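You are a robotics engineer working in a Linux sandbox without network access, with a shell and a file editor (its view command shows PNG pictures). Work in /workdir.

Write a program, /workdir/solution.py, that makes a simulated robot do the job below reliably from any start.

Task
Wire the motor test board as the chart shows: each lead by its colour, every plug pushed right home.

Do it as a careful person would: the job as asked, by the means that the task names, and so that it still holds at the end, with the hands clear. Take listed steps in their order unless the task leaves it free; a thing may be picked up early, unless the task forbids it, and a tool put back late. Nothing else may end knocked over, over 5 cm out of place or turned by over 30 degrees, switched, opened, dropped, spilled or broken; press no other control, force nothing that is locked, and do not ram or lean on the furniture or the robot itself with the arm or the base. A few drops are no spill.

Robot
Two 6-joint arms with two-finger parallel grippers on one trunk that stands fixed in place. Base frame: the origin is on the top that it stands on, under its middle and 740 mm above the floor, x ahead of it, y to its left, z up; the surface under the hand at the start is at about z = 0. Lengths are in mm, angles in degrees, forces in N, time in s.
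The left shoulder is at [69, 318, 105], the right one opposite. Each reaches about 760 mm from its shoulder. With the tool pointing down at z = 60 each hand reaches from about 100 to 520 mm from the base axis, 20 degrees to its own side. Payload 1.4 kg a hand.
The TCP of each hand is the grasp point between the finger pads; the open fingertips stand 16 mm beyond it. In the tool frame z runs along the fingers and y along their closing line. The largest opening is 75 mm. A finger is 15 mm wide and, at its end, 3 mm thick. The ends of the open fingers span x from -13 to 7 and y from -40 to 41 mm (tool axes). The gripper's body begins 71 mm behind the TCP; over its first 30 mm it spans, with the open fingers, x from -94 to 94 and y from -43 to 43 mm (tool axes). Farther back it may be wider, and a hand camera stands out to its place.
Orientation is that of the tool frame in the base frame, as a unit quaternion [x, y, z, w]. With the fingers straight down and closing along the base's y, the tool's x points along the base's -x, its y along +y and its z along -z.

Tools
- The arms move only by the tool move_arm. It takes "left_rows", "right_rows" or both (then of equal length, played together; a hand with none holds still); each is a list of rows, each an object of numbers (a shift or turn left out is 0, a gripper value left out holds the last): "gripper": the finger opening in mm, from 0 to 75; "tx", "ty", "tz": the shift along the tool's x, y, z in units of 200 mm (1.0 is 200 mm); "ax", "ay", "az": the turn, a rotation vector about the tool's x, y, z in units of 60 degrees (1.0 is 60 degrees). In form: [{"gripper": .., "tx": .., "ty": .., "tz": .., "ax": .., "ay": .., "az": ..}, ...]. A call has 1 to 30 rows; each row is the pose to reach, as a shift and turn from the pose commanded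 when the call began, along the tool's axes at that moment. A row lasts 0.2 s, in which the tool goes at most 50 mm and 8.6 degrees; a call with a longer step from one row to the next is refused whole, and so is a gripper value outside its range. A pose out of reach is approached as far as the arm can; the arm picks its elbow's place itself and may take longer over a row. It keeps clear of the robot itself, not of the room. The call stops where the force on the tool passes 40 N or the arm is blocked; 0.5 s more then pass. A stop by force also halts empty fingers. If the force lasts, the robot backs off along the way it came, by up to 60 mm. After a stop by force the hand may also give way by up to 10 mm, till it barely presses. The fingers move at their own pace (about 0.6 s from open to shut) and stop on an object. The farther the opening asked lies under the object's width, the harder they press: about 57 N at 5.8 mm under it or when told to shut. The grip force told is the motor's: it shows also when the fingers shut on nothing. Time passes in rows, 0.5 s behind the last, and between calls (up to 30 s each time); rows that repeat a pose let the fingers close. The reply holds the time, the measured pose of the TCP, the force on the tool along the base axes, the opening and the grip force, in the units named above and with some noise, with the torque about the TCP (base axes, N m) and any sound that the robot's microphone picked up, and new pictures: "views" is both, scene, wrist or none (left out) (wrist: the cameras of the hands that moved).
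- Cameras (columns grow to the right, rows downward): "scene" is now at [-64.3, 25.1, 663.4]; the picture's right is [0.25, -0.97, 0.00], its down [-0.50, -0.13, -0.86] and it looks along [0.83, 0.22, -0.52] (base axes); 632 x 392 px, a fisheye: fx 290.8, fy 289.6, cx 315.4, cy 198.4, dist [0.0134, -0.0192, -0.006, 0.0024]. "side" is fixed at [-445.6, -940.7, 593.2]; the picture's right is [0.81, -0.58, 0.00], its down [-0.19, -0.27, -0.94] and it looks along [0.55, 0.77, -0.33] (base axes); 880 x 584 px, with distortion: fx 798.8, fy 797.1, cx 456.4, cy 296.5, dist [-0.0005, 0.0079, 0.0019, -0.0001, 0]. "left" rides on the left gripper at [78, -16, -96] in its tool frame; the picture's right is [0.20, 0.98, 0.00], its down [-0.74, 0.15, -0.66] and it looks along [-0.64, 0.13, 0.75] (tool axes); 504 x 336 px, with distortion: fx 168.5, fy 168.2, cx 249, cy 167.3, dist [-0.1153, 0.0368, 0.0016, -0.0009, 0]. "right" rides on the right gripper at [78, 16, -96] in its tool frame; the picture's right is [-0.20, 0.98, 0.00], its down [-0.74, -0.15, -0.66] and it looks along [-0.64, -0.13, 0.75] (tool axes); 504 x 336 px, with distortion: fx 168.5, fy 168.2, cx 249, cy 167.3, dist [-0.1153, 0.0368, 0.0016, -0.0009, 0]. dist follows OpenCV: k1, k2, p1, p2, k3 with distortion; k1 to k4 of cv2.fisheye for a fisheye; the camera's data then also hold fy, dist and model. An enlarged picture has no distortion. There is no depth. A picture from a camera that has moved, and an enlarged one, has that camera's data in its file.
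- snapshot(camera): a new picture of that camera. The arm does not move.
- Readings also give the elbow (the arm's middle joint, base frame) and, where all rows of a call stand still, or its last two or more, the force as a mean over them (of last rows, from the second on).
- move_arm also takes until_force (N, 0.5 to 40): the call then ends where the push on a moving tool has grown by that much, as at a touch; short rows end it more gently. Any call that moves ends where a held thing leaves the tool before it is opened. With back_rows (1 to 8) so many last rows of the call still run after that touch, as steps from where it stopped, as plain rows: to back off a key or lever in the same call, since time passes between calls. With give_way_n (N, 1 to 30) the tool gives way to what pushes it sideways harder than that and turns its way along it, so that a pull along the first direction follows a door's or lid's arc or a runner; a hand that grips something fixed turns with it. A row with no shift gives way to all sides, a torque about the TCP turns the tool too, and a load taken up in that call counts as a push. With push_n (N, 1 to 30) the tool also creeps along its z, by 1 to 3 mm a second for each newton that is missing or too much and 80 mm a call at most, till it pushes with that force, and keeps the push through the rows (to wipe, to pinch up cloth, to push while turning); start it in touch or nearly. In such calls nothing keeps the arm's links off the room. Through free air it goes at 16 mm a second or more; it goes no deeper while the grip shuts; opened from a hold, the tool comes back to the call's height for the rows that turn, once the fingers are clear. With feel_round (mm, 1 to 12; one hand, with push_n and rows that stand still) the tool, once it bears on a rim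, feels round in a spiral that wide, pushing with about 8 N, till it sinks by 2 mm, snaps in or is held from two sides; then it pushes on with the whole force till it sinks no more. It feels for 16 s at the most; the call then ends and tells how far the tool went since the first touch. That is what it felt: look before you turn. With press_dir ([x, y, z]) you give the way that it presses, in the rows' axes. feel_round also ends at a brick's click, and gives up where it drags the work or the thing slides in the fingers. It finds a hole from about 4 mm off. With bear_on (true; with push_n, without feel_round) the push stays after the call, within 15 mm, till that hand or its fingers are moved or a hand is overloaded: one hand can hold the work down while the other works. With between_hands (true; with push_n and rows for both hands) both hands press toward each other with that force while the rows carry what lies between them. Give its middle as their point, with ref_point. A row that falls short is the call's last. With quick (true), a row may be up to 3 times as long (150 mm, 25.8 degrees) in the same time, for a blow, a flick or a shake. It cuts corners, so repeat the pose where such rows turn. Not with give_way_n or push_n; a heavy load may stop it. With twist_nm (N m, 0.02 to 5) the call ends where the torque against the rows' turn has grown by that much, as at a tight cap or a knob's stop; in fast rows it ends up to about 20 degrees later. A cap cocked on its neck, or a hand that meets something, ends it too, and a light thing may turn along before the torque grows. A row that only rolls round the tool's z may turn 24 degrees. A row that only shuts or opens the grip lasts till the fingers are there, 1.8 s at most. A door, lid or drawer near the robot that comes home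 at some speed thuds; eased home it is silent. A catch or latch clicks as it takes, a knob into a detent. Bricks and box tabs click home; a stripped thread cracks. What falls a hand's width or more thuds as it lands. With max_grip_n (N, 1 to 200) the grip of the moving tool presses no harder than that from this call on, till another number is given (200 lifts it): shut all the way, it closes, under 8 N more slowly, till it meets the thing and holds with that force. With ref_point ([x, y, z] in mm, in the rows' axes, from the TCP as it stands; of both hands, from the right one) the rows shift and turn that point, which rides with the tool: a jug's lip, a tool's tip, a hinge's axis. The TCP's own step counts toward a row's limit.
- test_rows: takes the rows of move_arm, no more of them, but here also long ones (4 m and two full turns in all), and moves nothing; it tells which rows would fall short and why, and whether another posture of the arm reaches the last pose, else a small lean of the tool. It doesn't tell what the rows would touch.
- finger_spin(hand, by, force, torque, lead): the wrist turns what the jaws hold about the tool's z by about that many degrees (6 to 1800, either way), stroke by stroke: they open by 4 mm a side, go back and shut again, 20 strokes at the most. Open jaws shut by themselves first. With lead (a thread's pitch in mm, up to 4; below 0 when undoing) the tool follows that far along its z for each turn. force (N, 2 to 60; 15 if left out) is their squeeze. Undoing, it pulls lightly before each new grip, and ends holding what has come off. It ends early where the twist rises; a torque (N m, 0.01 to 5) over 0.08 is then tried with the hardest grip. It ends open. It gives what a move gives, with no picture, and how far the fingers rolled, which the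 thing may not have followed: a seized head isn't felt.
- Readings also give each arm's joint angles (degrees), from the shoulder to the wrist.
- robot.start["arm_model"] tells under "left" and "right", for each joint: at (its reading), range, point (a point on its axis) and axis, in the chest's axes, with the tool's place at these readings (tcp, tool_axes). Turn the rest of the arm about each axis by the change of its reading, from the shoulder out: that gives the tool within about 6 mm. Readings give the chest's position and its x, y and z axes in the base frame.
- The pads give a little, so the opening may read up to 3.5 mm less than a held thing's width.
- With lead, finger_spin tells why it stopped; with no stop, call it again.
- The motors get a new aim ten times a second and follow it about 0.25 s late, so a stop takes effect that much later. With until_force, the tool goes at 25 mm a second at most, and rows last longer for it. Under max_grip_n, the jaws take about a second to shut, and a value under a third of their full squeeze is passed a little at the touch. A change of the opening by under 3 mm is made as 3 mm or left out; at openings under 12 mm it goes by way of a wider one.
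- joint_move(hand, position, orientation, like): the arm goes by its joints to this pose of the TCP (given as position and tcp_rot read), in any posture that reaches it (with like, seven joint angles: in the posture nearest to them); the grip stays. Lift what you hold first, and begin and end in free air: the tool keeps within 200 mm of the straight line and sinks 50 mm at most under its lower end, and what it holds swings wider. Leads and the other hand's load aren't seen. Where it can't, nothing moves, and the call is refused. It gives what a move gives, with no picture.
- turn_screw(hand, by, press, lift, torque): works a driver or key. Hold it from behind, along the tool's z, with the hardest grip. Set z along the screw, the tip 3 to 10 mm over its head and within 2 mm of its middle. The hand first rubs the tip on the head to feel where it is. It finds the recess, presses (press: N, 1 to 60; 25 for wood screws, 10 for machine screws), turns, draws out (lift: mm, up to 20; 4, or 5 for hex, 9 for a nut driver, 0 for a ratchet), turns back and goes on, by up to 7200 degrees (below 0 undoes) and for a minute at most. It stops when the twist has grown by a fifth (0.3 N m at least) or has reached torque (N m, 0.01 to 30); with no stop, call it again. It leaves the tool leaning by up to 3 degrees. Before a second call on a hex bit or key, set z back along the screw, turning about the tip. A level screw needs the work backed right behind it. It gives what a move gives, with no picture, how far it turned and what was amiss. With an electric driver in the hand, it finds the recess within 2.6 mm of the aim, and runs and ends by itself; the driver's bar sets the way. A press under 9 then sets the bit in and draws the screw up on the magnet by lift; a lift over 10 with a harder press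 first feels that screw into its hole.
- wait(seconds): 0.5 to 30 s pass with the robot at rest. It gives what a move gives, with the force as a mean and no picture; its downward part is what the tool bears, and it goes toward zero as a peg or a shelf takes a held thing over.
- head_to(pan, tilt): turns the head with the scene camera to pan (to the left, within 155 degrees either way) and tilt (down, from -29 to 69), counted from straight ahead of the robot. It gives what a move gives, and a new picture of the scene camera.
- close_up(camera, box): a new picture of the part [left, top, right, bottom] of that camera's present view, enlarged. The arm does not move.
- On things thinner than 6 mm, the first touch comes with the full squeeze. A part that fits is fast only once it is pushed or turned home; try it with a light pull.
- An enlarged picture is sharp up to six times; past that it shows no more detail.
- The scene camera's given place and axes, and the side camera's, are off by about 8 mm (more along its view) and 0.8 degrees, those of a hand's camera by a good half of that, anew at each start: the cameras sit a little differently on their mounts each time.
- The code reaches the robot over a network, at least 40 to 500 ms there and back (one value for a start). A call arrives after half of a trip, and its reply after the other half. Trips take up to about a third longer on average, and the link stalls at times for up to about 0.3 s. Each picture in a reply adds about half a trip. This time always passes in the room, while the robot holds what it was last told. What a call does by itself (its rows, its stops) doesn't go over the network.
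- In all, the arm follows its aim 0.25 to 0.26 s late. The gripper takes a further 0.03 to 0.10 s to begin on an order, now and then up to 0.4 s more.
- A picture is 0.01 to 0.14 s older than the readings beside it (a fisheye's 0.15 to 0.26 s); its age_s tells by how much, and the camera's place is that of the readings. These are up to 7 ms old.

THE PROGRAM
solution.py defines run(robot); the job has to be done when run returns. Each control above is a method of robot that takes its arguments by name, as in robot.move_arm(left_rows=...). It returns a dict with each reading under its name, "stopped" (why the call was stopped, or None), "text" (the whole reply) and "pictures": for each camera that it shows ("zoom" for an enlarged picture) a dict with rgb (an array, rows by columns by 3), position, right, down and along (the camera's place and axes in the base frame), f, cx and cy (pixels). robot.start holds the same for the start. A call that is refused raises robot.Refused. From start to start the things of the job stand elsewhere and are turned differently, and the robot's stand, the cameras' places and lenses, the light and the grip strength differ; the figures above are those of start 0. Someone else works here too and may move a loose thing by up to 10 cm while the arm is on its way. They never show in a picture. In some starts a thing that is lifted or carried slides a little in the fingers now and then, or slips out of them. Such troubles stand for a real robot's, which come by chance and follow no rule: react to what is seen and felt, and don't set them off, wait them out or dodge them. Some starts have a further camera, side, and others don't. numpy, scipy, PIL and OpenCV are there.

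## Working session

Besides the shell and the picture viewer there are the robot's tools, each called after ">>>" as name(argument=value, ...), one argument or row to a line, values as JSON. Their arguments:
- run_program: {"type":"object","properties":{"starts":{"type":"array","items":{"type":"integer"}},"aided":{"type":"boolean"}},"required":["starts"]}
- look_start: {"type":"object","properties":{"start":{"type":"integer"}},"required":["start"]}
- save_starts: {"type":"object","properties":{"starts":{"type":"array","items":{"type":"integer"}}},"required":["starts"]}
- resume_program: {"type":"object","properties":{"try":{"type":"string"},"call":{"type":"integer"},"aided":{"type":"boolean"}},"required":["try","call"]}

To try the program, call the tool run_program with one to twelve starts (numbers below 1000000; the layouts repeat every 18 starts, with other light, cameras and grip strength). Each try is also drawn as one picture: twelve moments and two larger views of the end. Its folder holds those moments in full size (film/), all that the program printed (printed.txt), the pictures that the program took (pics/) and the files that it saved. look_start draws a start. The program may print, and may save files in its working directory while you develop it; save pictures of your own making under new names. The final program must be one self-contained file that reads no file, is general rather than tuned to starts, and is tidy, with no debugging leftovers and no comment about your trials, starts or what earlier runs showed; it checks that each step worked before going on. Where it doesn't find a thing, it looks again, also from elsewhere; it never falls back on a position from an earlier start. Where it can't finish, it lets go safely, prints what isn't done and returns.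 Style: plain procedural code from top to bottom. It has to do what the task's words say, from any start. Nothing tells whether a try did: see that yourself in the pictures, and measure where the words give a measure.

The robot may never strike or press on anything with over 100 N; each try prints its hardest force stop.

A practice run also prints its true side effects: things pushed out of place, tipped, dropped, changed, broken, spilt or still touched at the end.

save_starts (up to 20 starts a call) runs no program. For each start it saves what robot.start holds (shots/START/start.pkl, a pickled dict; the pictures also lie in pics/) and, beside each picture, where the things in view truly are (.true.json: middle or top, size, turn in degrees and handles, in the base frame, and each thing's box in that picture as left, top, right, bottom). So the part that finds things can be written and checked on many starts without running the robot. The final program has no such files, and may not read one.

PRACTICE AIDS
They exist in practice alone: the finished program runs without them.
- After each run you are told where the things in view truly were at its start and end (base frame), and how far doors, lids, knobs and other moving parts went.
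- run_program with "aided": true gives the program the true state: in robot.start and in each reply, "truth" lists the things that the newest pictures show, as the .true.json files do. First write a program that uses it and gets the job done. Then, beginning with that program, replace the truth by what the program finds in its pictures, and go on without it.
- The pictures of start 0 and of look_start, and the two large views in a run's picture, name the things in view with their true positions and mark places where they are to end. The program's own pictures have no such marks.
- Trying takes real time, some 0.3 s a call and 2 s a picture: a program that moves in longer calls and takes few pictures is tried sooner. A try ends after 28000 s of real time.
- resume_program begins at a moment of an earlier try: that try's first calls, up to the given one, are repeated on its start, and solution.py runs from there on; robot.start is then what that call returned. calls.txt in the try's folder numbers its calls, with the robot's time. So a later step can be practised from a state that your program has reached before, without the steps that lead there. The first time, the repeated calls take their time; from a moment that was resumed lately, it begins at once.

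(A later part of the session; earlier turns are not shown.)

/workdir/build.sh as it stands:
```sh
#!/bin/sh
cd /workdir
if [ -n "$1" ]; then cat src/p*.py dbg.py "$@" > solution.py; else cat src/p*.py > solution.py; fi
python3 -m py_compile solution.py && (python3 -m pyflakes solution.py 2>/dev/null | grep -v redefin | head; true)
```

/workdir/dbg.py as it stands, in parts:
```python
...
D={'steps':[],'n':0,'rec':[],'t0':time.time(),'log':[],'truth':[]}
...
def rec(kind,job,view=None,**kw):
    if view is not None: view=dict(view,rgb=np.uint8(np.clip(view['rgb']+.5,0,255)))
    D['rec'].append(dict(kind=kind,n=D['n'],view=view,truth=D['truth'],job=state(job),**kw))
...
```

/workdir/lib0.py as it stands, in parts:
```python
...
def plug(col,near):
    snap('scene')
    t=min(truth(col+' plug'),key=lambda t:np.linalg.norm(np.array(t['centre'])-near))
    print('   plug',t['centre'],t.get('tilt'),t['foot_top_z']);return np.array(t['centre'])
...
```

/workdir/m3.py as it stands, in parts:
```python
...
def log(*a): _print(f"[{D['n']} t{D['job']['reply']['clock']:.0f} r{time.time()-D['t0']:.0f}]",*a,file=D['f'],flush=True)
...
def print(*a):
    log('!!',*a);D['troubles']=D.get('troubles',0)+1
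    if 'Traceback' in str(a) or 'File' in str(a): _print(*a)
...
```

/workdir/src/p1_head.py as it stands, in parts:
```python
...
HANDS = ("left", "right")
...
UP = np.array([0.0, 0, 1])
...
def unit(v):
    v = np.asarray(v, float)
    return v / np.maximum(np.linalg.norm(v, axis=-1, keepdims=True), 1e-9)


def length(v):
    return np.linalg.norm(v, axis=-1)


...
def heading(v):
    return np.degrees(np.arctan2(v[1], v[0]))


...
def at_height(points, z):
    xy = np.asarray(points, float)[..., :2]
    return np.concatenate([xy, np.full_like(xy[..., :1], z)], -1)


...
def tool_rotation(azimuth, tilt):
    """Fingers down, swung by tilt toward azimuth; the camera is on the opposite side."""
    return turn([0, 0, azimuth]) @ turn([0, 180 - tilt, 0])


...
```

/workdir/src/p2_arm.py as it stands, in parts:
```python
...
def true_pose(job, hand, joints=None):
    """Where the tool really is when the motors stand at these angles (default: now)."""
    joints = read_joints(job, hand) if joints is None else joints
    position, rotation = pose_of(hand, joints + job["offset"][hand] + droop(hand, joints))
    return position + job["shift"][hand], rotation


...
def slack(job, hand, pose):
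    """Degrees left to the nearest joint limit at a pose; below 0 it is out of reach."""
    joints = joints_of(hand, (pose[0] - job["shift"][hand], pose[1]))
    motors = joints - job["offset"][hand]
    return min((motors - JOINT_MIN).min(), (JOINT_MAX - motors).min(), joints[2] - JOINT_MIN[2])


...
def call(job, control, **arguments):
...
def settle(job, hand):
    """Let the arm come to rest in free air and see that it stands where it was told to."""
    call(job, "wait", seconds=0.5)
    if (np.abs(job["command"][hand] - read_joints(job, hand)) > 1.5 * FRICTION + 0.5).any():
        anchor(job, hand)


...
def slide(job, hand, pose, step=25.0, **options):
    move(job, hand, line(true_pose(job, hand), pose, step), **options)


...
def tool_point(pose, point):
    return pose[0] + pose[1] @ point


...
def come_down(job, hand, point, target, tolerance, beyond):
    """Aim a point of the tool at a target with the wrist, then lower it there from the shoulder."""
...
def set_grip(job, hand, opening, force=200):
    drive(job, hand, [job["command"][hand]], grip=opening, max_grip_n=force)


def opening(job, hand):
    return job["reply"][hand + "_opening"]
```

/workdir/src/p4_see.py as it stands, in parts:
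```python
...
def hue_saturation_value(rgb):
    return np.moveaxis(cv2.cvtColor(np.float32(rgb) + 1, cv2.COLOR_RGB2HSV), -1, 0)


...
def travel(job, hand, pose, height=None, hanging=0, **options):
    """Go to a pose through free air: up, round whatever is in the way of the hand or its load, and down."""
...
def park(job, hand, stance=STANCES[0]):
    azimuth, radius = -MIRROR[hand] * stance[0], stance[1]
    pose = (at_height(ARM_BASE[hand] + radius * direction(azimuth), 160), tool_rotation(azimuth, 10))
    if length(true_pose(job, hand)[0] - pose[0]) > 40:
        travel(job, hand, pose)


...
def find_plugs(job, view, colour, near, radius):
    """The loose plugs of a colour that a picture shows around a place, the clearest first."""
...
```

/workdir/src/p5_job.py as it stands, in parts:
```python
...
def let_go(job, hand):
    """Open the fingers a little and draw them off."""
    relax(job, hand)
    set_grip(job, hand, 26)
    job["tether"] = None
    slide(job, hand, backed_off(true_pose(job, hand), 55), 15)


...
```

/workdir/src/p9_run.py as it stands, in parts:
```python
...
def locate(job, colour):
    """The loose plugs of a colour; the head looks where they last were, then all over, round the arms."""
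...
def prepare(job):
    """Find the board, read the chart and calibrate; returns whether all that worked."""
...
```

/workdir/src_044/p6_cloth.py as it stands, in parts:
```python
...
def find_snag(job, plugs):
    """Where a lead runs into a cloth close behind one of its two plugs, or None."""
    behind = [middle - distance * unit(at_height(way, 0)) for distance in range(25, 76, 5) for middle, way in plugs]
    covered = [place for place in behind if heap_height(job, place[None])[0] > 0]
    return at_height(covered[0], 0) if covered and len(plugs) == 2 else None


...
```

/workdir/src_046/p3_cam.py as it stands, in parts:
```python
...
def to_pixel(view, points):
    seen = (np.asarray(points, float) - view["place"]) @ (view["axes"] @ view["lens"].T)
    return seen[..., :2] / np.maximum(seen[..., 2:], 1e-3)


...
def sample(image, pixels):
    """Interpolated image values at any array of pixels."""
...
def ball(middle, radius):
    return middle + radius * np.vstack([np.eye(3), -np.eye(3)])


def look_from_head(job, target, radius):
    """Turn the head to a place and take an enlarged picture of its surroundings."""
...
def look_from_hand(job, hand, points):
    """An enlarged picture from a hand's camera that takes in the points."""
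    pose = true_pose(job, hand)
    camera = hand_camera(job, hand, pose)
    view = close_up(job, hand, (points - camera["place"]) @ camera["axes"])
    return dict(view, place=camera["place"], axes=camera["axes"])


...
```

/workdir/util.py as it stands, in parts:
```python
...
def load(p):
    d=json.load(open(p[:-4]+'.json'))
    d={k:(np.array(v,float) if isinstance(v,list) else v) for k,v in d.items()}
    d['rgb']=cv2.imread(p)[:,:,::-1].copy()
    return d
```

```bash
cd /workdir && cat old/p6_cloth.py; echo ------; cat m9.py; echo -----; cat cloth.py pics.py; ls runs | tr '\n' ' '
```

```text
# ---------------------------------------------------------------- a lead caught in a cloth

def find_snag(job, plugs):
    """Where a lead runs into a cloth close behind one of its two plugs, or None."""
    behind = [middle - distance * unit(at_height(way, 0)) for distance in range(25, 76, 5) for middle, way in plugs]
    covered = [place for place in behind if heap_height(job, place[None])[0] > 0]
    return at_height(covered[0], 0) if covered and len(plugs) == 2 else None


def draw_out(job, hand, colour, plug):
    """Draw a plug along the table until it is within the other hand's reach."""
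    pick(job, hand, colour, plug, 14)
    position, rotation = true_pose(job, hand)
    inward = heading(ARM_BASE[other_hand(hand)] - position)
    way = direction(inward + np.clip(wrap(heading(plug[1]) - inward), -22, 22))
    for _ in range(24):
        if reach_of(other_hand(hand), position) > FARTHEST:
            position = position + 10 * way
    move(job, hand, line(true_pose(job, hand), (position, rotation)) + [(position - 10 * UP, rotation)], step=12)
    let_go(job, hand)
    job["last seen"][colour] = [position]


def pull_free(job, hand, colour, plug, snag):
    """Pull a lead out of a cloth while the other hand holds the cloth down beside the snag."""
    holder, tip = other_hand(hand), np.array([1.0, 0, 16])
    outward = unit(at_height(plug[1], 0))
    beside = unit(np.cross(UP, outward) * (np.cross(UP, outward) @ (snag - plug[0])))
    spot = snag - 35 * outward + 25 * beside
    rotation = tool_rotation(heading(spot - ARM_BASE[holder]), 14)
    pick(job, hand, colour, plug, 14)
    travel(job, holder, (spot + 60 * UP - rotation @ tip, rotation), grip=12)
    try:
        come_down(job, holder, tip, spot, 3, 4)
        drive(job, holder, [pushing(holder, read_joints(job, holder), tip, -20 * UP)], step=8)
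        position, rotation = true_pose(job, hand)
        way = direction(heading(ARM_BASE[hand] - snag), 25)
        slide(job, hand, (snag + 260 * way, rotation), 20)
        for distance in range(280, 401, 15):
            slide(job, hand, (snag + distance * way, rotation), 20)
    finally:
        relax(job, hand)
        relax(job, holder)
        slide(job, holder, backed_off(true_pose(job, holder), 70), 15)
        park(job, holder)
------
def variant(job,starts):
    return int(np.argmin([length(np.array(pickle.load(open(f'/workdir/shots/{s}/start.pkl','rb'))['pictures']['scene']['position'])-job['eye']) for s in starts]))
def hem_behind(view,plug):
    way=unit(at_height(plug[1],0));P=at_height(plug[0],4)-np.arange(22,90)[:,None]*way
    h,s,_=hue_saturation_value(sample(view['rgb'],to_pixel(view,P[:,None]+np.array([-5,5])[:,None]*np.cross(UP,way))))
    return P[((s>.5)&(abs(h-45)<25)).all(1).argmax()]
def main(job):
    D['job']=job;D['f']=open('log.txt','w');D['c']=c='green'
    if not job['wiring']: prepare(job)
    L,R=HANDS;tip=np.array([1.5,0,16])
    plugs=locate(job,c);snag=find_snag(job,plugs);near,far=sorted(plugs,key=lambda p:length(p[0]-snag))
    def pic(p=None): rec('end',job,look_from_head(job,true_pose(job,R)[0] if p is None else p,110))
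    def hpic(h=R): rec('end',job,look_from_hand(job,h,ball(tool_point(true_pose(job,h),tip+[-15,0,0]),50)))
    for k in range(3):
        r=tool_rotation(heading(near[1])-160,5);travel(job,R,(snag+55*UP,r),grip=70);settle(job,R)
        v=look_from_hand(job,R,ball(snag+20*near[1],75))
        if k: rec('end',job,v)
        near=min(find_plugs(job,v,c,near[0],70),key=lambda p:length(p[0][0]-near[0]))[0];snag=at_height(hem_behind(v,near),0);log('snag',snag,length(snag-near[0]))
        out=unit(at_height(near[1],0));az=heading(-out)
        if k==2: break
        r=tool_rotation(az,(-20,0)[k]);spot=(at_height(near[0],0)-9*out,snag+7*out)[k]
        travel(job,R,(spot+25*UP-r@tip,r),grip=(22,16)[k]);come_down(job,R,tip,spot+(2,0)[k]*UP,1,5);set_grip(job,R,0);log('  pull cable',opening(job,R))
        def go(z,x,tilt,yaw,**kw):
            q=tool_rotation(heading(spot-ARM_BASE[R])-62 if yaw else az,tilt);p=(spot+z*UP+x*out-q@tip,q);assert slack(job,R,p)>0;slide(job,R,p,**kw);log('  pull',read_joints(job,R).round(),opening(job,R))
        go(30,0,10,0);go(85,-10,60,25);pic()
        go(85,-10,35,25);go(85,-25,65,25);hpic()
        go(30,0,10,0);go(8,40,(-20,0)[k],0);let_go(job,R);near=(near[0]+40*out,near[1]);snag=snag+40*out
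    park(job,R);pic(snag)
-----
# python3 cloth.py RUN : top views of the yellow cloth at start and end, with centroid shift
from off import *
B=pickle.load(open('boards.pkl','rb'));ims=[]
for d in sorted(sum((glob.glob(f'runs/{a}*') for a in sys.argv[1:]),[])):
    b=B[int(d.split('start')[1])%18];g=level_grid((b[0]-260,b[1]-700),(b[0]+220,b[1]-200),2.5,12)[::-1,::-1];C=[]
    F=sorted(glob.glob(d+'/pics/*_scene.png'),key=lambda f:int(f.split('/')[-1].split('_')[0]))
    import json
    F=[f for f in F if abs(wrap(heading(load(f)['along'])-heading(g[100,100]+[64,-25,0])))<30] if len(F)<60 else [f for f in F[:25]+F[-60:] if abs(wrap(heading(load(f)['along'])-heading(g[100,100]+[64,-25,0])))<30]
    for f in(F[0],F[-1]):
        p=load(f);v=as_view(p);rays=((g-v['place'])@v['axes']).reshape(1,-1,3)
        u=cv2.fisheye.projectPoints(rays,np.zeros(3),np.zeros(3),v['lens'],np.array(p['dist'],float))[0].reshape(g.shape[:2]+(2,))
        im=sample(p['rgb'],u);h,s,_=hue_saturation_value(im);m=ndimage.binary_opening((s>.55)&(abs(h-45)<15),iterations=3);C.append(g[m].mean(0)[:2])
        im=im[...,::-1].copy()
        if len(C)==1: cs=cv2.findContours(np.uint8(m),0,1)[0]
        else: cv2.drawContours(im,cs,-1,(255,0,255),1)
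        cv2.putText(im,d[5:] if len(C)==1 else f'{(C[1]-C[0]).round()}',(3,16),0,.5,(0,255,255),2);ims.append(im)
mont(ims,8,'v/a.png')
# python3 pics.py RUNPREFIX height [n] : all 'end' views, one row per run
from off import *
H=int(sys.argv[2]);rows={}
for r in recs(sys.argv[1]):
    if r['kind']=='end':
        im=bgr(r['view']);g=min(2.2,110/np.median(im));im=np.uint8(np.clip(im*max(g,1),0,255));h,w=im.shape[:2];im=im[:,(w-h)//2:(w+h)//2] if os.environ.get('SQ') else im
        im=cv2.resize(im,None,fx=H/h,fy=H/h,interpolation=cv2.INTER_AREA);cv2.putText(im,f"{r['dir'][9:]}/{r['n']}",(3,16),0,.5,(0,0,255),2);rows.setdefault(r['dir'],[]).append(im)
rows=[np.hstack(r[-int(sys.argv[3]):] if len(sys.argv)>3 else r) for r in rows.values()];W=max(r.shape[1] for r in rows)
cv2.imwrite('v/a.png',np.vstack([np.pad(r,((0,0),(0,W-r.shape[1]),(0,0))) for r in rows]))
002_start0 003_start0 004_start0 005_start0 006_start0 007_start0 008_start0 009_start0 010_start0 011_start0 012_start0 013_start0 014_start0 015_start1 015_start2 015_start3 015_start4 015_start5 015_start6 016_start1 016_start2 016_start3 016_start4 017_start6 018_start6 019_start0 020_start0 020_start2 020_start4 020_start6 021_start2 021_start4 021_start8 021_start9 022_start2 022_start4 022_start6 022_start9 023_start0 023_start2 023_start6 023_start9 024_start0 024_start2 024_start6 024_start9 025_start0 025_start2 025_start6 025_start9 026_start0 026_start2 026_start6 026_start9 027_start9 028_start6 029_start9 030_start6 031_start0 031_start15 031_start4 031_start6 032_start0 033_start1 033_start13 033_start6 033_start8 034_start1 034_start13 034_start6 034_start8 035_start15 035_start4 035_start7 035_start8 036_start10 036_start14 036_start16 036_start8 037_start10 037_start14 037_start17 037_start8 038_start10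 038_start16 038_start17 038_start4 040_start17 040_start35 040_start53 040_start71 041_start17 041_start35 041_start53 041_start71 042_start10 042_start16 042_start17 042_start4 043_start17 043_start35 043_start53 043_start71 044_start10 044_start16 044_start17 044_start4 045_start0 045_start1 045_start13 045_start9 046_start0 046_start1 046_start13 046_start9 047_start11 047_start2 047_start3 047_start5 
```

```bash
cd /workdir && SQ=1 python3 pics.py 042 300 5 && cp v/a.png v/b.png && python3 cloth.py 044
```

```text
(no output)
```

View /workdir/v/b.png

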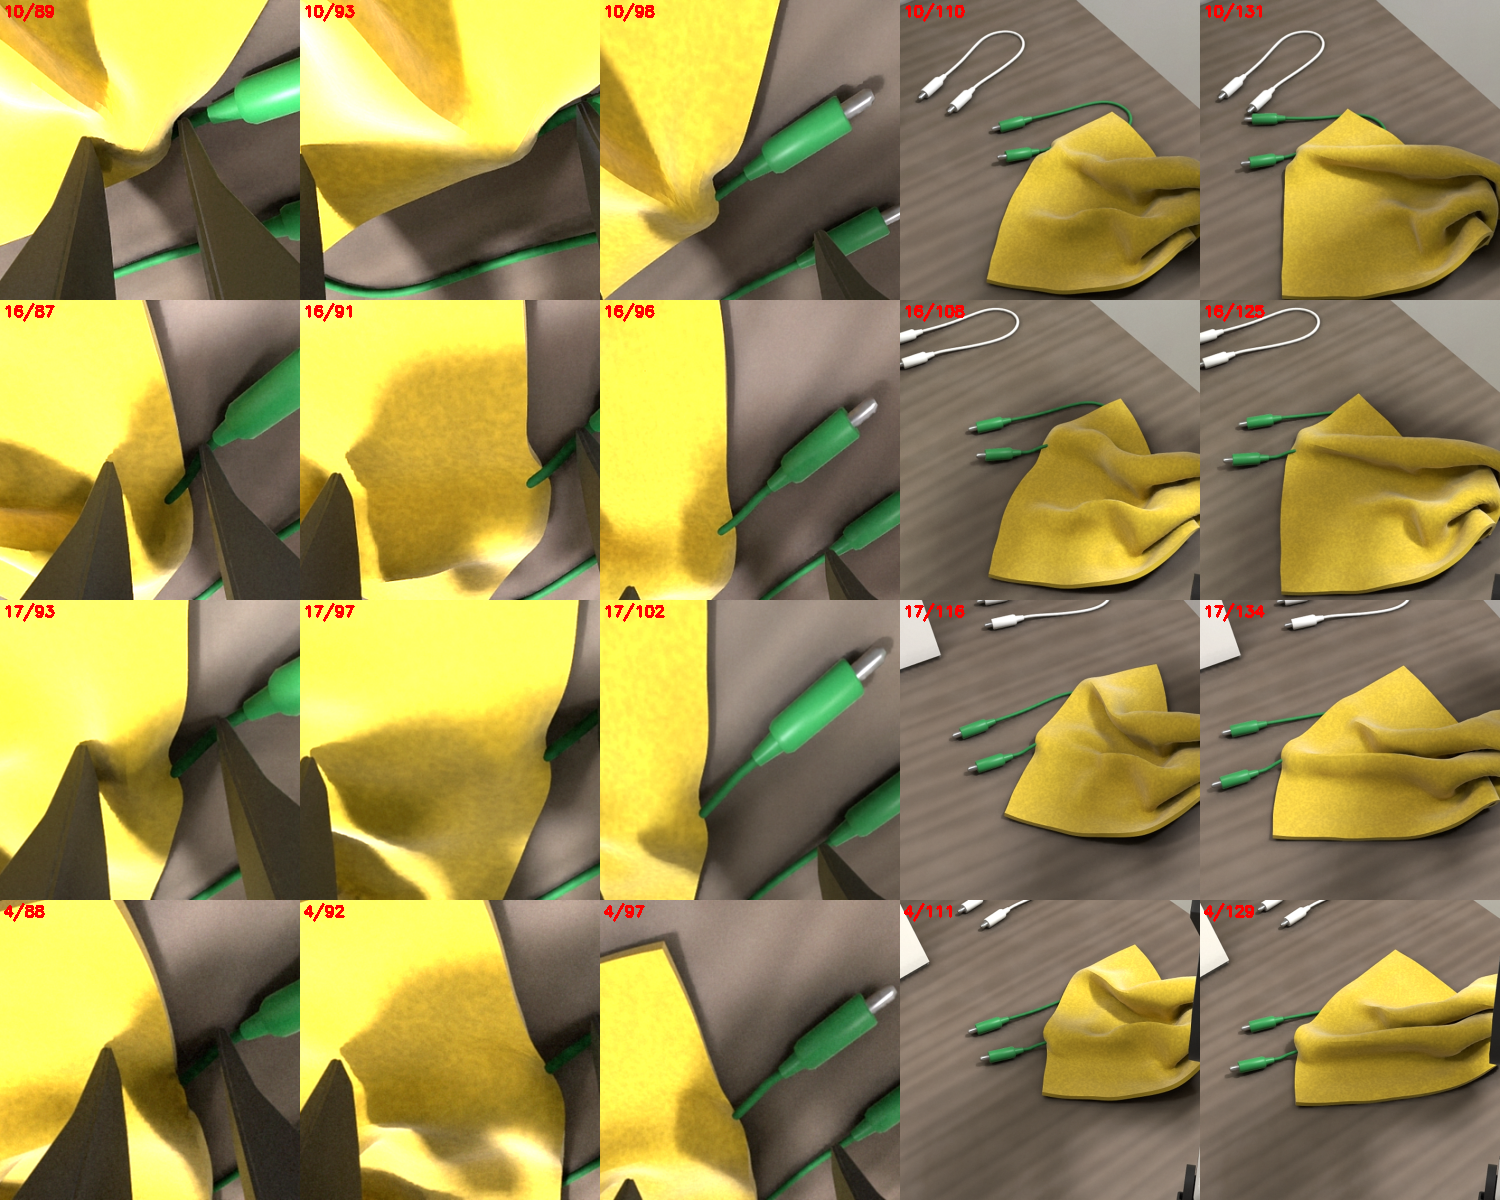

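View /workdir/v/a.png

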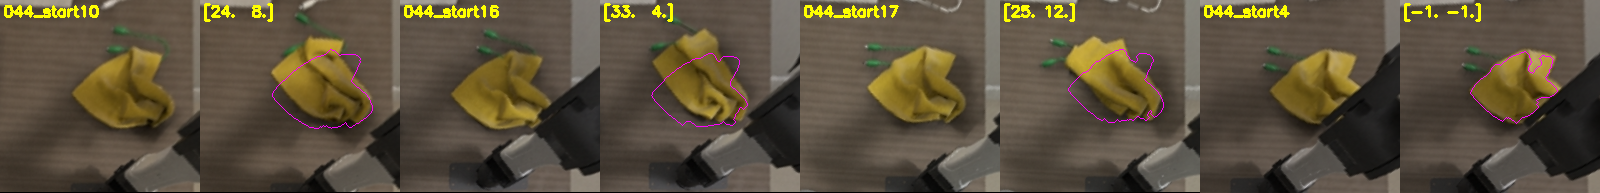

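```bash
cd /workdir && ls runs/043_start17 && cat runs/043_start17/log.txt | cut -c1-200 | tail -40; python3 -c "
import pickle
B=pickle.load(open('boards.pkl','rb'))
for k in (4,7,8,10,14,16,17): print(k,B[k].round())"; cat m8.py | head -60
```

```text
calls.txt
film
film.png
log.pkl
log.txt
pics
printed.txt
rec.pkl
solution.py
[3 t6 r5]   anchor left [ 0.1  0.2 -0.5  0.   0.1  0.2]
[5 t11 r7]   anchor right [-0.4 -0.3  0.2 -0.2  0.2  0.6]
[63 t111 r62] cal 0.69 [312.5 234.9  -4.9] ['left', 'right'] [1, 6, 6]
[71 t122 r71] variant 0
[73 t125 r74]   see 360 []
[75 t127 r76]   see 360 []
[77 t130 r79]   see 360 [([97, -385, 7], 90, 0.8), ([138, -385, 6], 82, 0.78)]
[79 t132 r81]   see 180 [([98, -385, 6], 88, 1.03), ([139, -385, 6], 85, 1.03)]
[82 t139 r84]   see 70 [([135, -394, 6], 86, 0.99), ([94, -395, 6], 88, 0.91)]
[82 t139 r84] snag [ 371.1 -218.5    0. ] 52.357813606426035
[85 t151 r89]   anchor left [ 0.3  1.3 -1.6  0.1 -0.1 -0.1]
[87 t152 r91]   see 55 [([137, -395, 6], 86, 0.99), ([93, -397, 7], 86, 0.95)]
[87 t152 r91]   plan left 235 28 [ 51.  51.  46.  56.  70. -35.]
[90 t157 r93]   shut 10.5 [-0.5 -1.8  2.2]
[91 t158 r94]  picked left [-10.7   0.   19.3] 115 10.5
[98 t172 r113]   pull pinched 5.2
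[101 t178 r132]    >> ['stopped in row 2 (right hand): the force on the tool passed its limit at 40 N (the readings are from after the stop); the commanded pose is now the measured one'] ['_run_module
[101 t178 r132]   anchor right [-6.2 -0.5 -0.1 -8.6 15.  -5.3]
[102 t181 r162]    >> ['stopped (right hand): the force on the tool passed its limit at 2788 N (the readings are from after the stop); the commanded pose is now the measured one'] ['<module>', 'run', 
[102 t181 r162] T stopped in row 2 (right hand): the force on the tool passed its limit at 40 N (the readings are from after the stop); the commanded pose is now the measured one
[109 t191 r190]   anchor left [  4.5  -1.8  -3.7  14.  -11.4   8.8]
[110 t192 r193] !! tion.py", line 309, in slide
    move(job, hand, line(true_pose(job, hand), pose, step), **options)
    ~~~~^^^^^^^^^^^^^^^^^^^^^^^^^^^^^^^^^^^^^^^^^^^^^^^^^^^^^^^^^^^^^^
  File "solution.py", line 297, in move
    raise Trouble("the arm does not follow")
<run_path>.Trouble: the arm does not follow

4 [311.  81.   5.]
7 [333. 121.   1.]
8 [345.  53.  -7.]
10 [331. 172.  -5.]
14 [332. 239.   7.]
16 [280. 122.   8.]
17 [310. 228.  -4.]
def main(job):
    D['job']=job;D['f']=open('log.txt','w');D['c']=c='green'
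    if not job['wiring']: prepare(job)
    call(job,'wait',seconds=.5);save(job,f"job{D['n']}")
    spot=from_board(job['board'],[60,-390,0])
    def pic(*a): rec('end',job,look_from_head(job,spot,190))
    plugs=locate(job,c);snag=find_snag(job,plugs);log('snag',snag,[length(p[0]-snag)//1 for p in plugs]);job['busy']='right'
    far=max(plugs,key=lambda p:length(p[0]-snag))
    if reach_of('left',far[0])>FARTHEST+10:
        draw_out(job,'right',c,far);park(job,'right');pic();find_heaps(job)
        call(job,'wait',seconds=.5);save(job,f"job{D['n']}")
        plugs=locate(job,c);snag=find_snag(job,plugs);log('snag',snag)
    job['busy']='left';D['k']=0
    def st(r,job,h,p,*a):
        if h!='left' or a!=(20,): return
        w=unit(p[0]-snag)
        log('  pull',length(p[0]-snag)//1,length(true_pose(job,h)[0]-snag)//1,np.array(job['reply']['left_ft_force'])@w//1,np.array(job['reply']['right_ft_force'])//1,opening(job,h));D['k']+=1
        if D['k'] in(3,6,10): pic()
    hook('slide',lambda r,job,h,p,*a,**k:st(r,job,h,p,*a))
    try: pull_free(job,'left',c,max(plugs,key=lambda p:length(p[0]-snag)),snag)
    finally: pic()
```

```bash
cd /workdir && cp -r src src_047 && sed -n '/^def find_snag/,/^def draw_out/p' old/p6_cloth.py | head -n -1 > m10.py && cat >> m10.py <<'EOF'
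def hem_behind(view,plug):
    way=unit(at_height(plug[1],0));P=at_height(plug[0],4)-np.arange(22,90)[:,None]*way
    h,s,_=hue_saturation_value(sample(view['rgb'],to_pixel(view,P[:,None]+np.array([-5,5])[:,None]*np.cross(UP,way))))
    return P[((s>.5)&(abs(h-45)<25)).all(1).argmax()]
def main(job):
    D['job']=job;D['f']=open('log.txt','w');D['c']=c='green'
    if not job['wiring']: prepare(job)
    L,R=HANDS;tip=np.array([0,0,16]);job['busy']=R
    plugs=locate(job,c);snag=find_snag(job,plugs);near,far=sorted(plugs,key=lambda p:length(p[0]-snag))
    def pic(p=None): rec('end',job,look_from_head(job,true_pose(job,R)[0] if p is None else p,110))
    def hpic(h=R): rec('end',job,look_from_hand(job,h,ball(tool_point(true_pose(job,h),tip),35)))
    N=5
    for k in range(N+1):
        r=tool_rotation(heading(near[1])-110,5);travel(job,R,(snag+55*UP,r),grip=70);settle(job,R)
        v=look_from_hand(job,R,ball(snag+20*near[1],75))
        f=find_plugs(job,v,c,near[0],70)
        if f:
            near=min(f,key=lambda p:length(p[0][0]-near[0]))[0];snag=at_height(hem_behind(v,near),0);log('snag',snag,length(snag-near[0]))
        out=unit(at_height(near[1],0));az=heading(-out)
        if k==N: break
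        spot=snag-(5,3,5,9,0)[k]*out
        r=max((tool_rotation(az+(0,90,45,135,0)[k]+a,0) for a in (0,180)),key=lambda r:slack(job,R,(spot+30*UP,r)))
        travel(job,R,(spot+30*UP-r@tip,r),grip=(30,30,30,30,22)[k]);come_down(job,R,tip,spot+1*UP,1,5);set_grip(job,R,0);o=opening(job,R)
        slide(job,R,(spot+12*UP-r@tip,r));call(job,'wait',seconds=1.5);log('  pull squeeze',o,opening(job,R));hpic()
        let_go(job,R)
    r=tool_rotation(az,-10);spot=at_height(near[0],0)
    travel(job,R,(spot+25*UP-r@tip,r),grip=22);come_down(job,R,tip,spot+2*UP,1,5);set_grip(job,R,0)
    slide(job,R,(spot+35*UP+30*out-r@tip,r));pic();let_go(job,R)
    park(job,R);pic(snag)
EOF
./build.sh m3.py m10.py
```

```text
(no output)
```

>>> run_program(
  starts=[10,14,16,17],
)

```text
start 10: the program ran to its end; ended at 289 s after 168 calls; force stops 0; side effects: none; picture: runs/048_start10/film.png
truly, at the start (base frame, mm): red lead middle [122.0, 686.0, 3.0]; red plug middle [103.0, 604.0, 6.0], turned 1.0 degrees; red plug middle [145.0, 605.0, 6.0], turned -178.0 degrees; black lead middle [267.0, 716.0, 3.0]; black plug middle [238.0, 636.0, 6.0], turned -7.0 degrees; black plug middle [280.0, 632.0, 6.0], turned 175.0 degrees; blue lead middle [370.0, 630.0, 3.0]; blue plug middle [317.0, 564.0, 6.0], turned -25.0 degrees; blue plug middle [355.0, 547.0, 6.0], turned 156.0 degrees; yellow lead middle [451.0, 638.0, 3.0]; yellow plug middle [424.0, 558.0, 6.0], turned -5.0 degrees; yellow plug middle [465.0, 555.0, 6.0], turned 176.0 degrees; green lead middle [430.0, -394.0, 4.0]; green plug middle [423.0, -307.0, 8.0], turned -59.0 degrees; green plug middle [471.0, -322.0, 6.0], turned 166.0 degrees; white lead middle [587.0, -361.0, 3.0]
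truly, at the end (base frame, mm): red lead middle [122.0, 686.0, 3.0]; red plug middle [103.0, 604.0, 6.0], turned 1.0 degrees; red plug middle [145.0, 605.0, 6.0], turned -178.0 degrees; black lead middle [267.0, 716.0, 3.0]; black plug middle [238.0, 636.0, 6.0], turned -7.0 degrees; black plug middle [280.0, 632.0, 6.0], turned 175.0 degrees; blue lead middle [370.0, 630.0, 3.0]; blue plug middle [317.0, 564.0, 6.0], turned -25.0 degrees; blue plug middle [355.0, 547.0, 6.0], turned 156.0 degrees; yellow lead middle [451.0, 638.0, 3.0]; yellow plug middle [424.0, 558.0, 6.0], turned -5.0 degrees; yellow plug middle [465.0, 555.0, 6.0], turned 176.0 degrees; green lead middle [398.0, -379.0, 12.0]; green plug middle [345.0, -294.0, 13.0], turned -125.0 degrees; green plug middle [473.0, -317.0, 6.0], turned 149.0 degrees; white lead middle [587.0, -361.0, 3.0]

start 14: the program ran to its end; ended at 234 s after 163 calls; force stops 0; side effects: none; picture: runs/048_start14/film.png
truly, at the start (base frame, mm): red lead middle [251.0, 738.0, 3.0]; red plug middle [218.0, 660.0, 6.0], turned -9.0 degrees; red plug middle [259.0, 654.0, 6.0], turned 172.0 degrees; black lead middle [336.0, 682.0, 3.0]; black plug middle [318.0, 601.0, 6.0], turned -2.0 degrees; black plug middle [360.0, 599.0, 6.0], turned 179.0 degrees; blue lead middle [409.0, 765.0, 3.0]; blue plug middle [369.0, 691.0, 6.0], turned -14.0 degrees; blue plug middle [410.0, 681.0, 6.0], turned 167.0 degrees; yellow lead middle [551.0, 766.0, 3.0]; yellow plug middle [507.0, 694.0, 6.0], turned -17.0 degrees; yellow plug middle [548.0, 682.0, 6.0], turned 164.0 degrees; green lead middle [385.0, -259.0, 3.0]; green plug middle [397.0, -177.0, 7.0], turned -89.0 degrees; green plug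 middle [437.0, -191.0, 6.0], turned -25.0 degrees; white lead middle [558.0, -299.0, 3.0]
truly, at the end (base frame, mm): red lead middle [251.0, 738.0, 3.0]; red plug middle [218.0, 660.0, 6.0], turned -9.0 degrees; red plug middle [259.0, 654.0, 6.0], turned 172.0 degrees; black lead middle [336.0, 682.0, 3.0]; black plug middle [318.0, 601.0, 6.0], turned -2.0 degrees; black plug middle [360.0, 599.0, 6.0], turned 179.0 degrees; blue lead middle [409.0, 765.0, 3.0]; blue plug middle [369.0, 691.0, 6.0], turned -14.0 degrees; blue plug middle [410.0, 681.0, 6.0], turned 167.0 degrees; yellow lead middle [551.0, 766.0, 3.0]; yellow plug middle [507.0, 694.0, 6.0], turned -17.0 degrees; yellow plug middle [548.0, 682.0, 6.0], turned 164.0 degrees; green lead middle [394.0, -268.0, 3.0]; green plug middle [399.0, -197.0, 6.0], turned 139.0 degrees; green plug middle [437.0, -191.0, 6.0], turned 163.0 degrees; white lead middle [558.0, -299.0, 3.0]

start 16: the program ran to its end; ended at 232 s after 167 calls; force stops 0; side effects: none; picture: runs/048_start16/film.png
truly, at the start (base frame, mm): red lead middle [146.0, 707.0, 4.0]; red plug middle [117.0, 626.0, 6.0], turned 173.0 degrees; red plug middle [159.0, 624.0, 6.0], turned 177.0 degrees; black lead middle [203.0, 699.0, 3.0]; black plug middle [230.0, 619.0, 6.0], turned -140.0 degrees; black plug middle [266.0, 642.0, 6.0], turned -147.0 degrees; blue lead middle [383.0, 635.0, 3.0]; blue plug middle [329.0, 571.0, 6.0], turned -26.0 degrees; blue plug middle [367.0, 553.0, 6.0], turned 155.0 degrees; yellow lead middle [495.0, 581.0, 3.0]; yellow plug middle [485.0, 497.0, 6.0], turned 7.0 degrees; yellow plug middle [527.0, 503.0, 6.0], turned -172.0 degrees; green lead middle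 [367.0, -369.0, 3.0]; green plug middle [375.0, -285.0, 7.0], turned -70.0 degrees; green plug middle [415.0, -300.0, 6.0], turned 159.0 degrees; white lead middle [552.0, -370.0, 3.0]
truly, at the end (base frame, mm): red lead middle [146.0, 707.0, 4.0]; red plug middle [117.0, 626.0, 6.0], turned 173.0 degrees; red plug middle [159.0, 624.0, 6.0], turned 177.0 degrees; black lead middle [203.0, 699.0, 3.0]; black plug middle [230.0, 619.0, 6.0], turned -140.0 degrees; black plug middle [266.0, 642.0, 6.0], turned -147.0 degrees; blue lead middle [383.0, 635.0, 3.0]; blue plug middle [329.0, 571.0, 6.0], turned -26.0 degrees; blue plug middle [367.0, 553.0, 6.0], turned 155.0 degrees; yellow lead middle [495.0, 581.0, 3.0]; yellow plug middle [485.0, 497.0, 6.0], turned 7.0 degrees; yellow plug middle [527.0, 503.0, 6.0], turned -172.0 degrees; green lead middle [368.0, -356.0, 4.0]; green plug middle [399.0, -272.0, 7.0], turned -85.0 degrees; green plug middle [417.0, -299.0, 6.0], turned 161.0 degrees; white lead middle [552.0, -370.0, 3.0]

start 17: the program ran to its end; ended at 214 s after 128 calls; force stops 0; side effects: none; picture: runs/048_start17/film.png
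truly, at the start (base frame, mm): red lead middle [190.0, 789.0, 3.0]; red plug middle [195.0, 705.0, 6.0], turned 17.0 degrees; red plug middle [235.0, 718.0, 6.0], turned -162.0 degrees; black lead middle [306.0, 782.0, 3.0]; black plug middle [281.0, 701.0, 6.0], turned -4.0 degrees; black plug middle [323.0, 699.0, 6.0], turned 178.0 degrees; blue lead middle [371.0, 806.0, 3.0]; blue plug middle [358.0, 723.0, 6.0], turned 5.0 degrees; blue plug middle [400.0, 727.0, 6.0], turned -174.0 degrees; yellow lead middle [417.0, 709.0, 3.0]; yellow plug middle [403.0, 625.0, 6.0], turned 35.0 degrees; yellow plug middle [438.0, 649.0, 6.0], turned -144.0 degrees; green lead middle [395.0, -247.0, 4.0]; green plug middle [380.0, -164.0, 7.0], turned -62.0 degrees; green plug middle [422.0, -167.0, 6.0], turned 177.0 degrees; white lead middle [553.0, -343.0, 3.0]
truly, at the end (base frame, mm): red lead middle [190.0, 789.0, 3.0]; red plug middle [195.0, 705.0, 6.0], turned 17.0 degrees; red plug middle [235.0, 718.0, 6.0], turned -162.0 degrees; black lead middle [306.0, 782.0, 3.0]; black plug middle [281.0, 701.0, 6.0], turned -4.0 degrees; black plug middle [323.0, 699.0, 6.0], turned 178.0 degrees; blue lead middle [371.0, 806.0, 3.0]; blue plug middle [358.0, 723.0, 6.0], turned 5.0 degrees; blue plug middle [400.0, 727.0, 6.0], turned -174.0 degrees; yellow lead middle [417.0, 709.0, 3.0]; yellow plug middle [403.0, 625.0, 6.0], turned 35.0 degrees; yellow plug middle [438.0, 649.0, 6.0], turned -144.0 degrees; green lead middle [396.0, -240.0, 3.0]; green plug middle [373.0, -156.0, 7.0], turned -167.0 degrees; green plug middle [423.0, -165.0, 6.0], turned -173.0 degrees; white lead middle [553.0, -343.0, 3.0]
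py", line 293, in move
    drive(job, hand, aims, **options)
    ~~~~~^^^^^^^^^^^^^^^^^^^^^^^^^^^^
  File "solution.py", line 283, in drive
    raise Trouble(reply["stopped"])
<run_path>.Trouble: stopped in row 1 (right hand): the held thing left the tool; the commanded pose is now the measured one
```

```bash
cd /workdir && grep -h -E "squeeze|snag|>>" runs/048*/log.txt | cut -c1-130; SQ=1 python3 pics.py 048 250
```

```text
[84 t147 r103] snag [ 421.5 -349.8    0. ] 35.49414827240363
[91 t160 r123]   pull squeeze 2.6 2.6
[98 t171 r136] snag [ 409.2 -332.9    0. ] 22.789426060551982
[105 t182 r148]   pull squeeze 0.0 0.0
[112 t190 r159] snag [ 405.8 -334.3    0. ] 22.870955131636844
[121 t204 r176]   pull squeeze 0.0 0.0
[128 t212 r187] snag [ 398.8 -339.9    0. ] 22.89355419887775
[134 t225 r204]   pull squeeze 3.2 3.2
[141 t235 r216] snag [ 396.3 -331.9    0. ] 24.715430926499604
[147 t252 r242]   pull squeeze 3.8 3.5
[81 t107 r87] snag [ 368.5 -225.     0. ] 50.346896627299685
[87 t123 r111]   pull squeeze 3.9 3.4
[94 t131 r120] snag [ 367.1 -230.3    0. ] 48.36406056974124
[101 t145 r148]   pull squeeze 4.7 4.4
[108 t151 r158] snag [ 364.  -226.1    0. ] 47.370254559162476
[116 t166 r173]   pull squeeze 4.2 3.9
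[123 t176 r183] snag [ 355.4 -233.6    0. ] 47.36983561595708
[129 t187 r199]   pull squeeze 4.4 3.9
[136 t194 r208] snag [ 351.4 -221.2    0. ] 41.00672584353894
[142 t205 r219]   pull squeeze 0.0 0.0
[149 t213 r226] snag [ 345.1 -222.2    0. ] 49.356611987063154
[82 t116 r91] snag [ 354.7 -331.5    0. ] 46.41299024638273
[88 t128 r105]   pull squeeze 3.5 3.1
[95 t137 r115] snag [ 353.2 -333.3    0. ] 49.35566703696835
[103 t146 r130]   pull squeeze 3.9 3.9
[110 t152 r138] snag [ 354. -328.    0.] 47.483867538996925
[116 t160 r150]   pull squeeze 3.5 3.5
[123 t167 r159] snag [ 349.7 -326.6    0. ] 45.39015226198777
[131 t180 r176]   pull squeeze 3.5 3.5
[138 t188 r186] snag [ 354.4 -333.2    0. ] 49.389343469145736
[144 t202 r209]   pull squeeze 5.1 5.1
[151 t211 r218] snag [ 354.3 -330.8    0. ] 48.407579788107874
[82 t140 r99] snag [ 370.1 -214.9    0. ] 46.382707016724645
[89 t155 r116]   pull squeeze 2.5 2.5
[96 t165 r129] snag [ 367.5 -217.2    0. ] 45.385199433424894
[102 t176 r145]   pull squeeze 3.1 3.1
[109 t184 r157] snag [ 362.2 -209.9    0. ] 37.46973181356558
[115 t194 r172]   pull squeeze 5.0 5.0
[122 t203 r183] snag [ 349.9 -190.2    0. ] 30.94979659362201
[127 t213 r195]    >> ['stopped in row 1 (right hand): the held thing left the tool; the commanded pose is now the measured one'] 
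```

View /workdir/v/a.png

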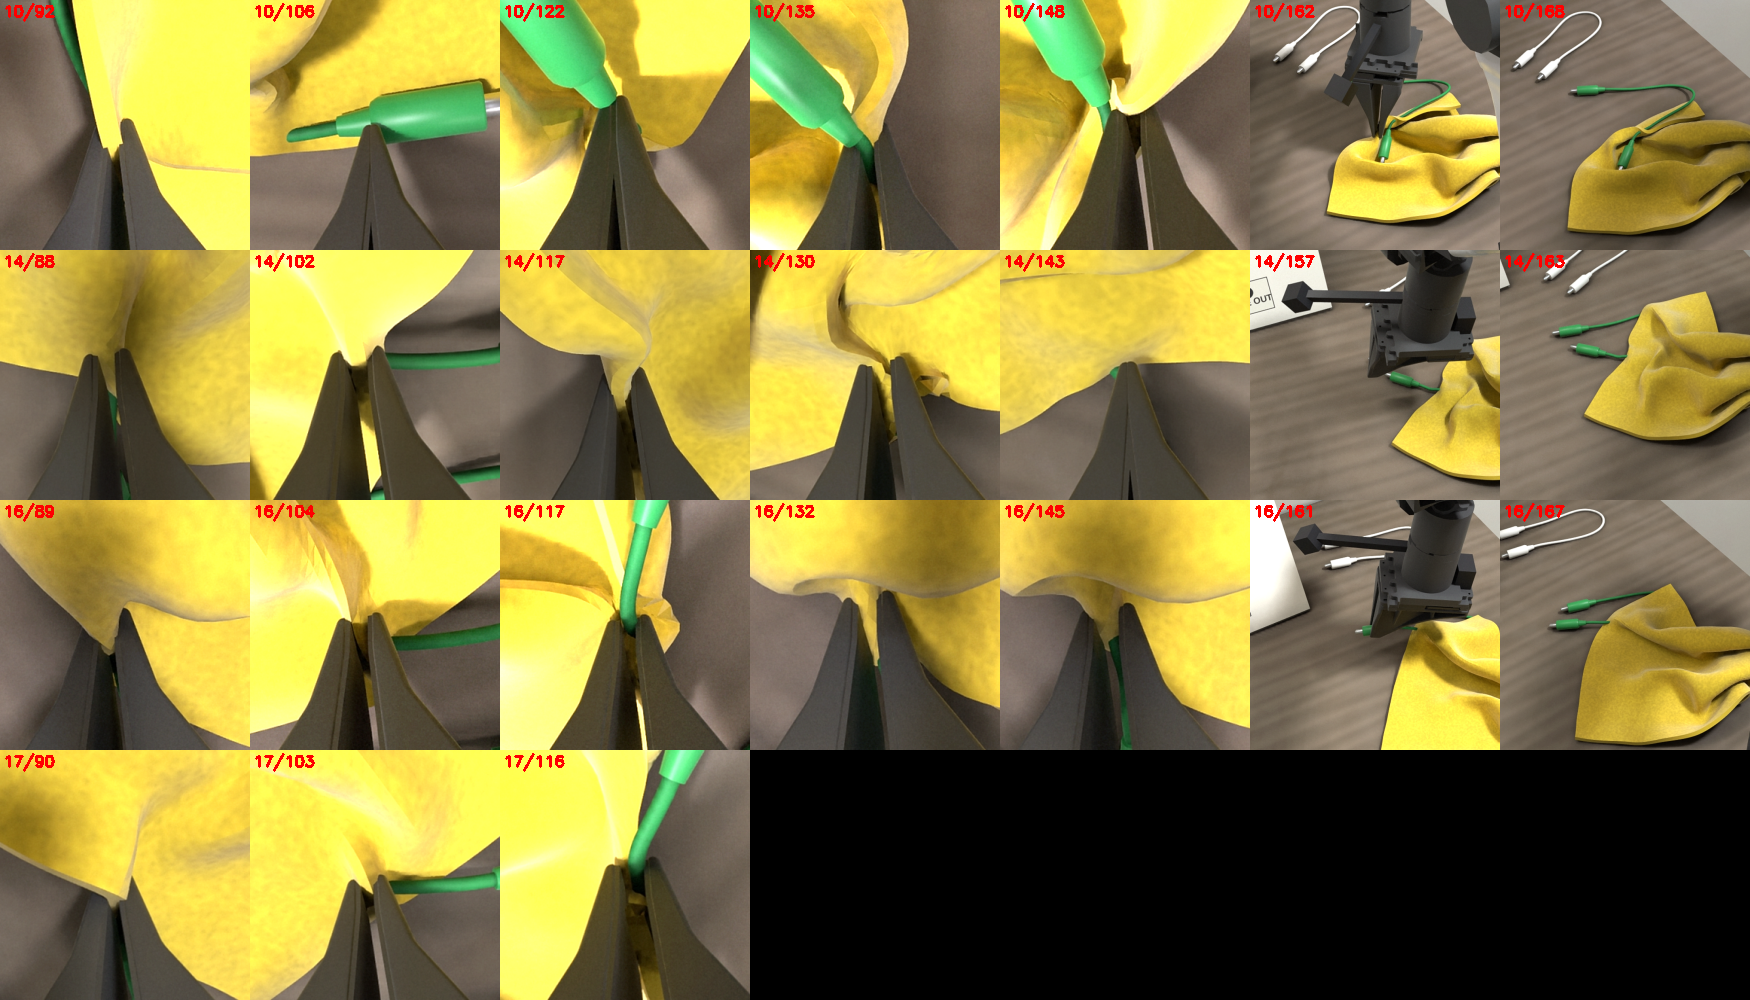

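```bash
cd /workdir && H=420 python3 show.py 048_start10:e106,e135 048_start14:e143 048_start16:e117 048_start17:e116,e103 2>&1 | tail -3
```

```text
(no output)
```

View /workdir/v/a.png

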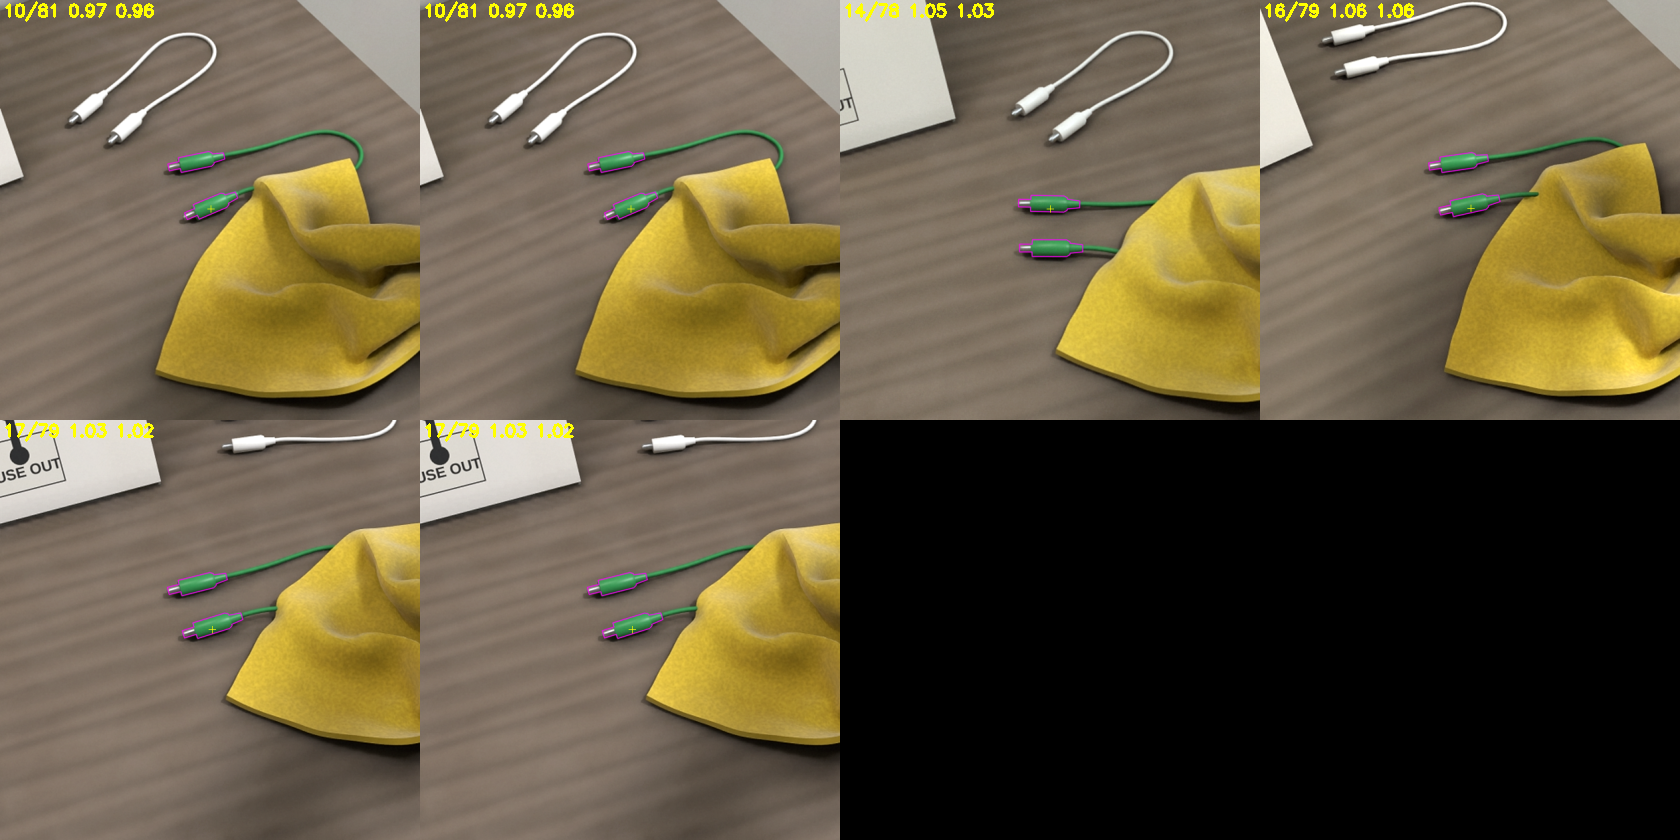

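```bash
cd /workdir && H=400 python3 show.py 048_start10:z106,z135 048_start14:z143 048_start16:z117 048_start17:z116,z103 2>&1 | tail -3
```

```text
(no output)
```

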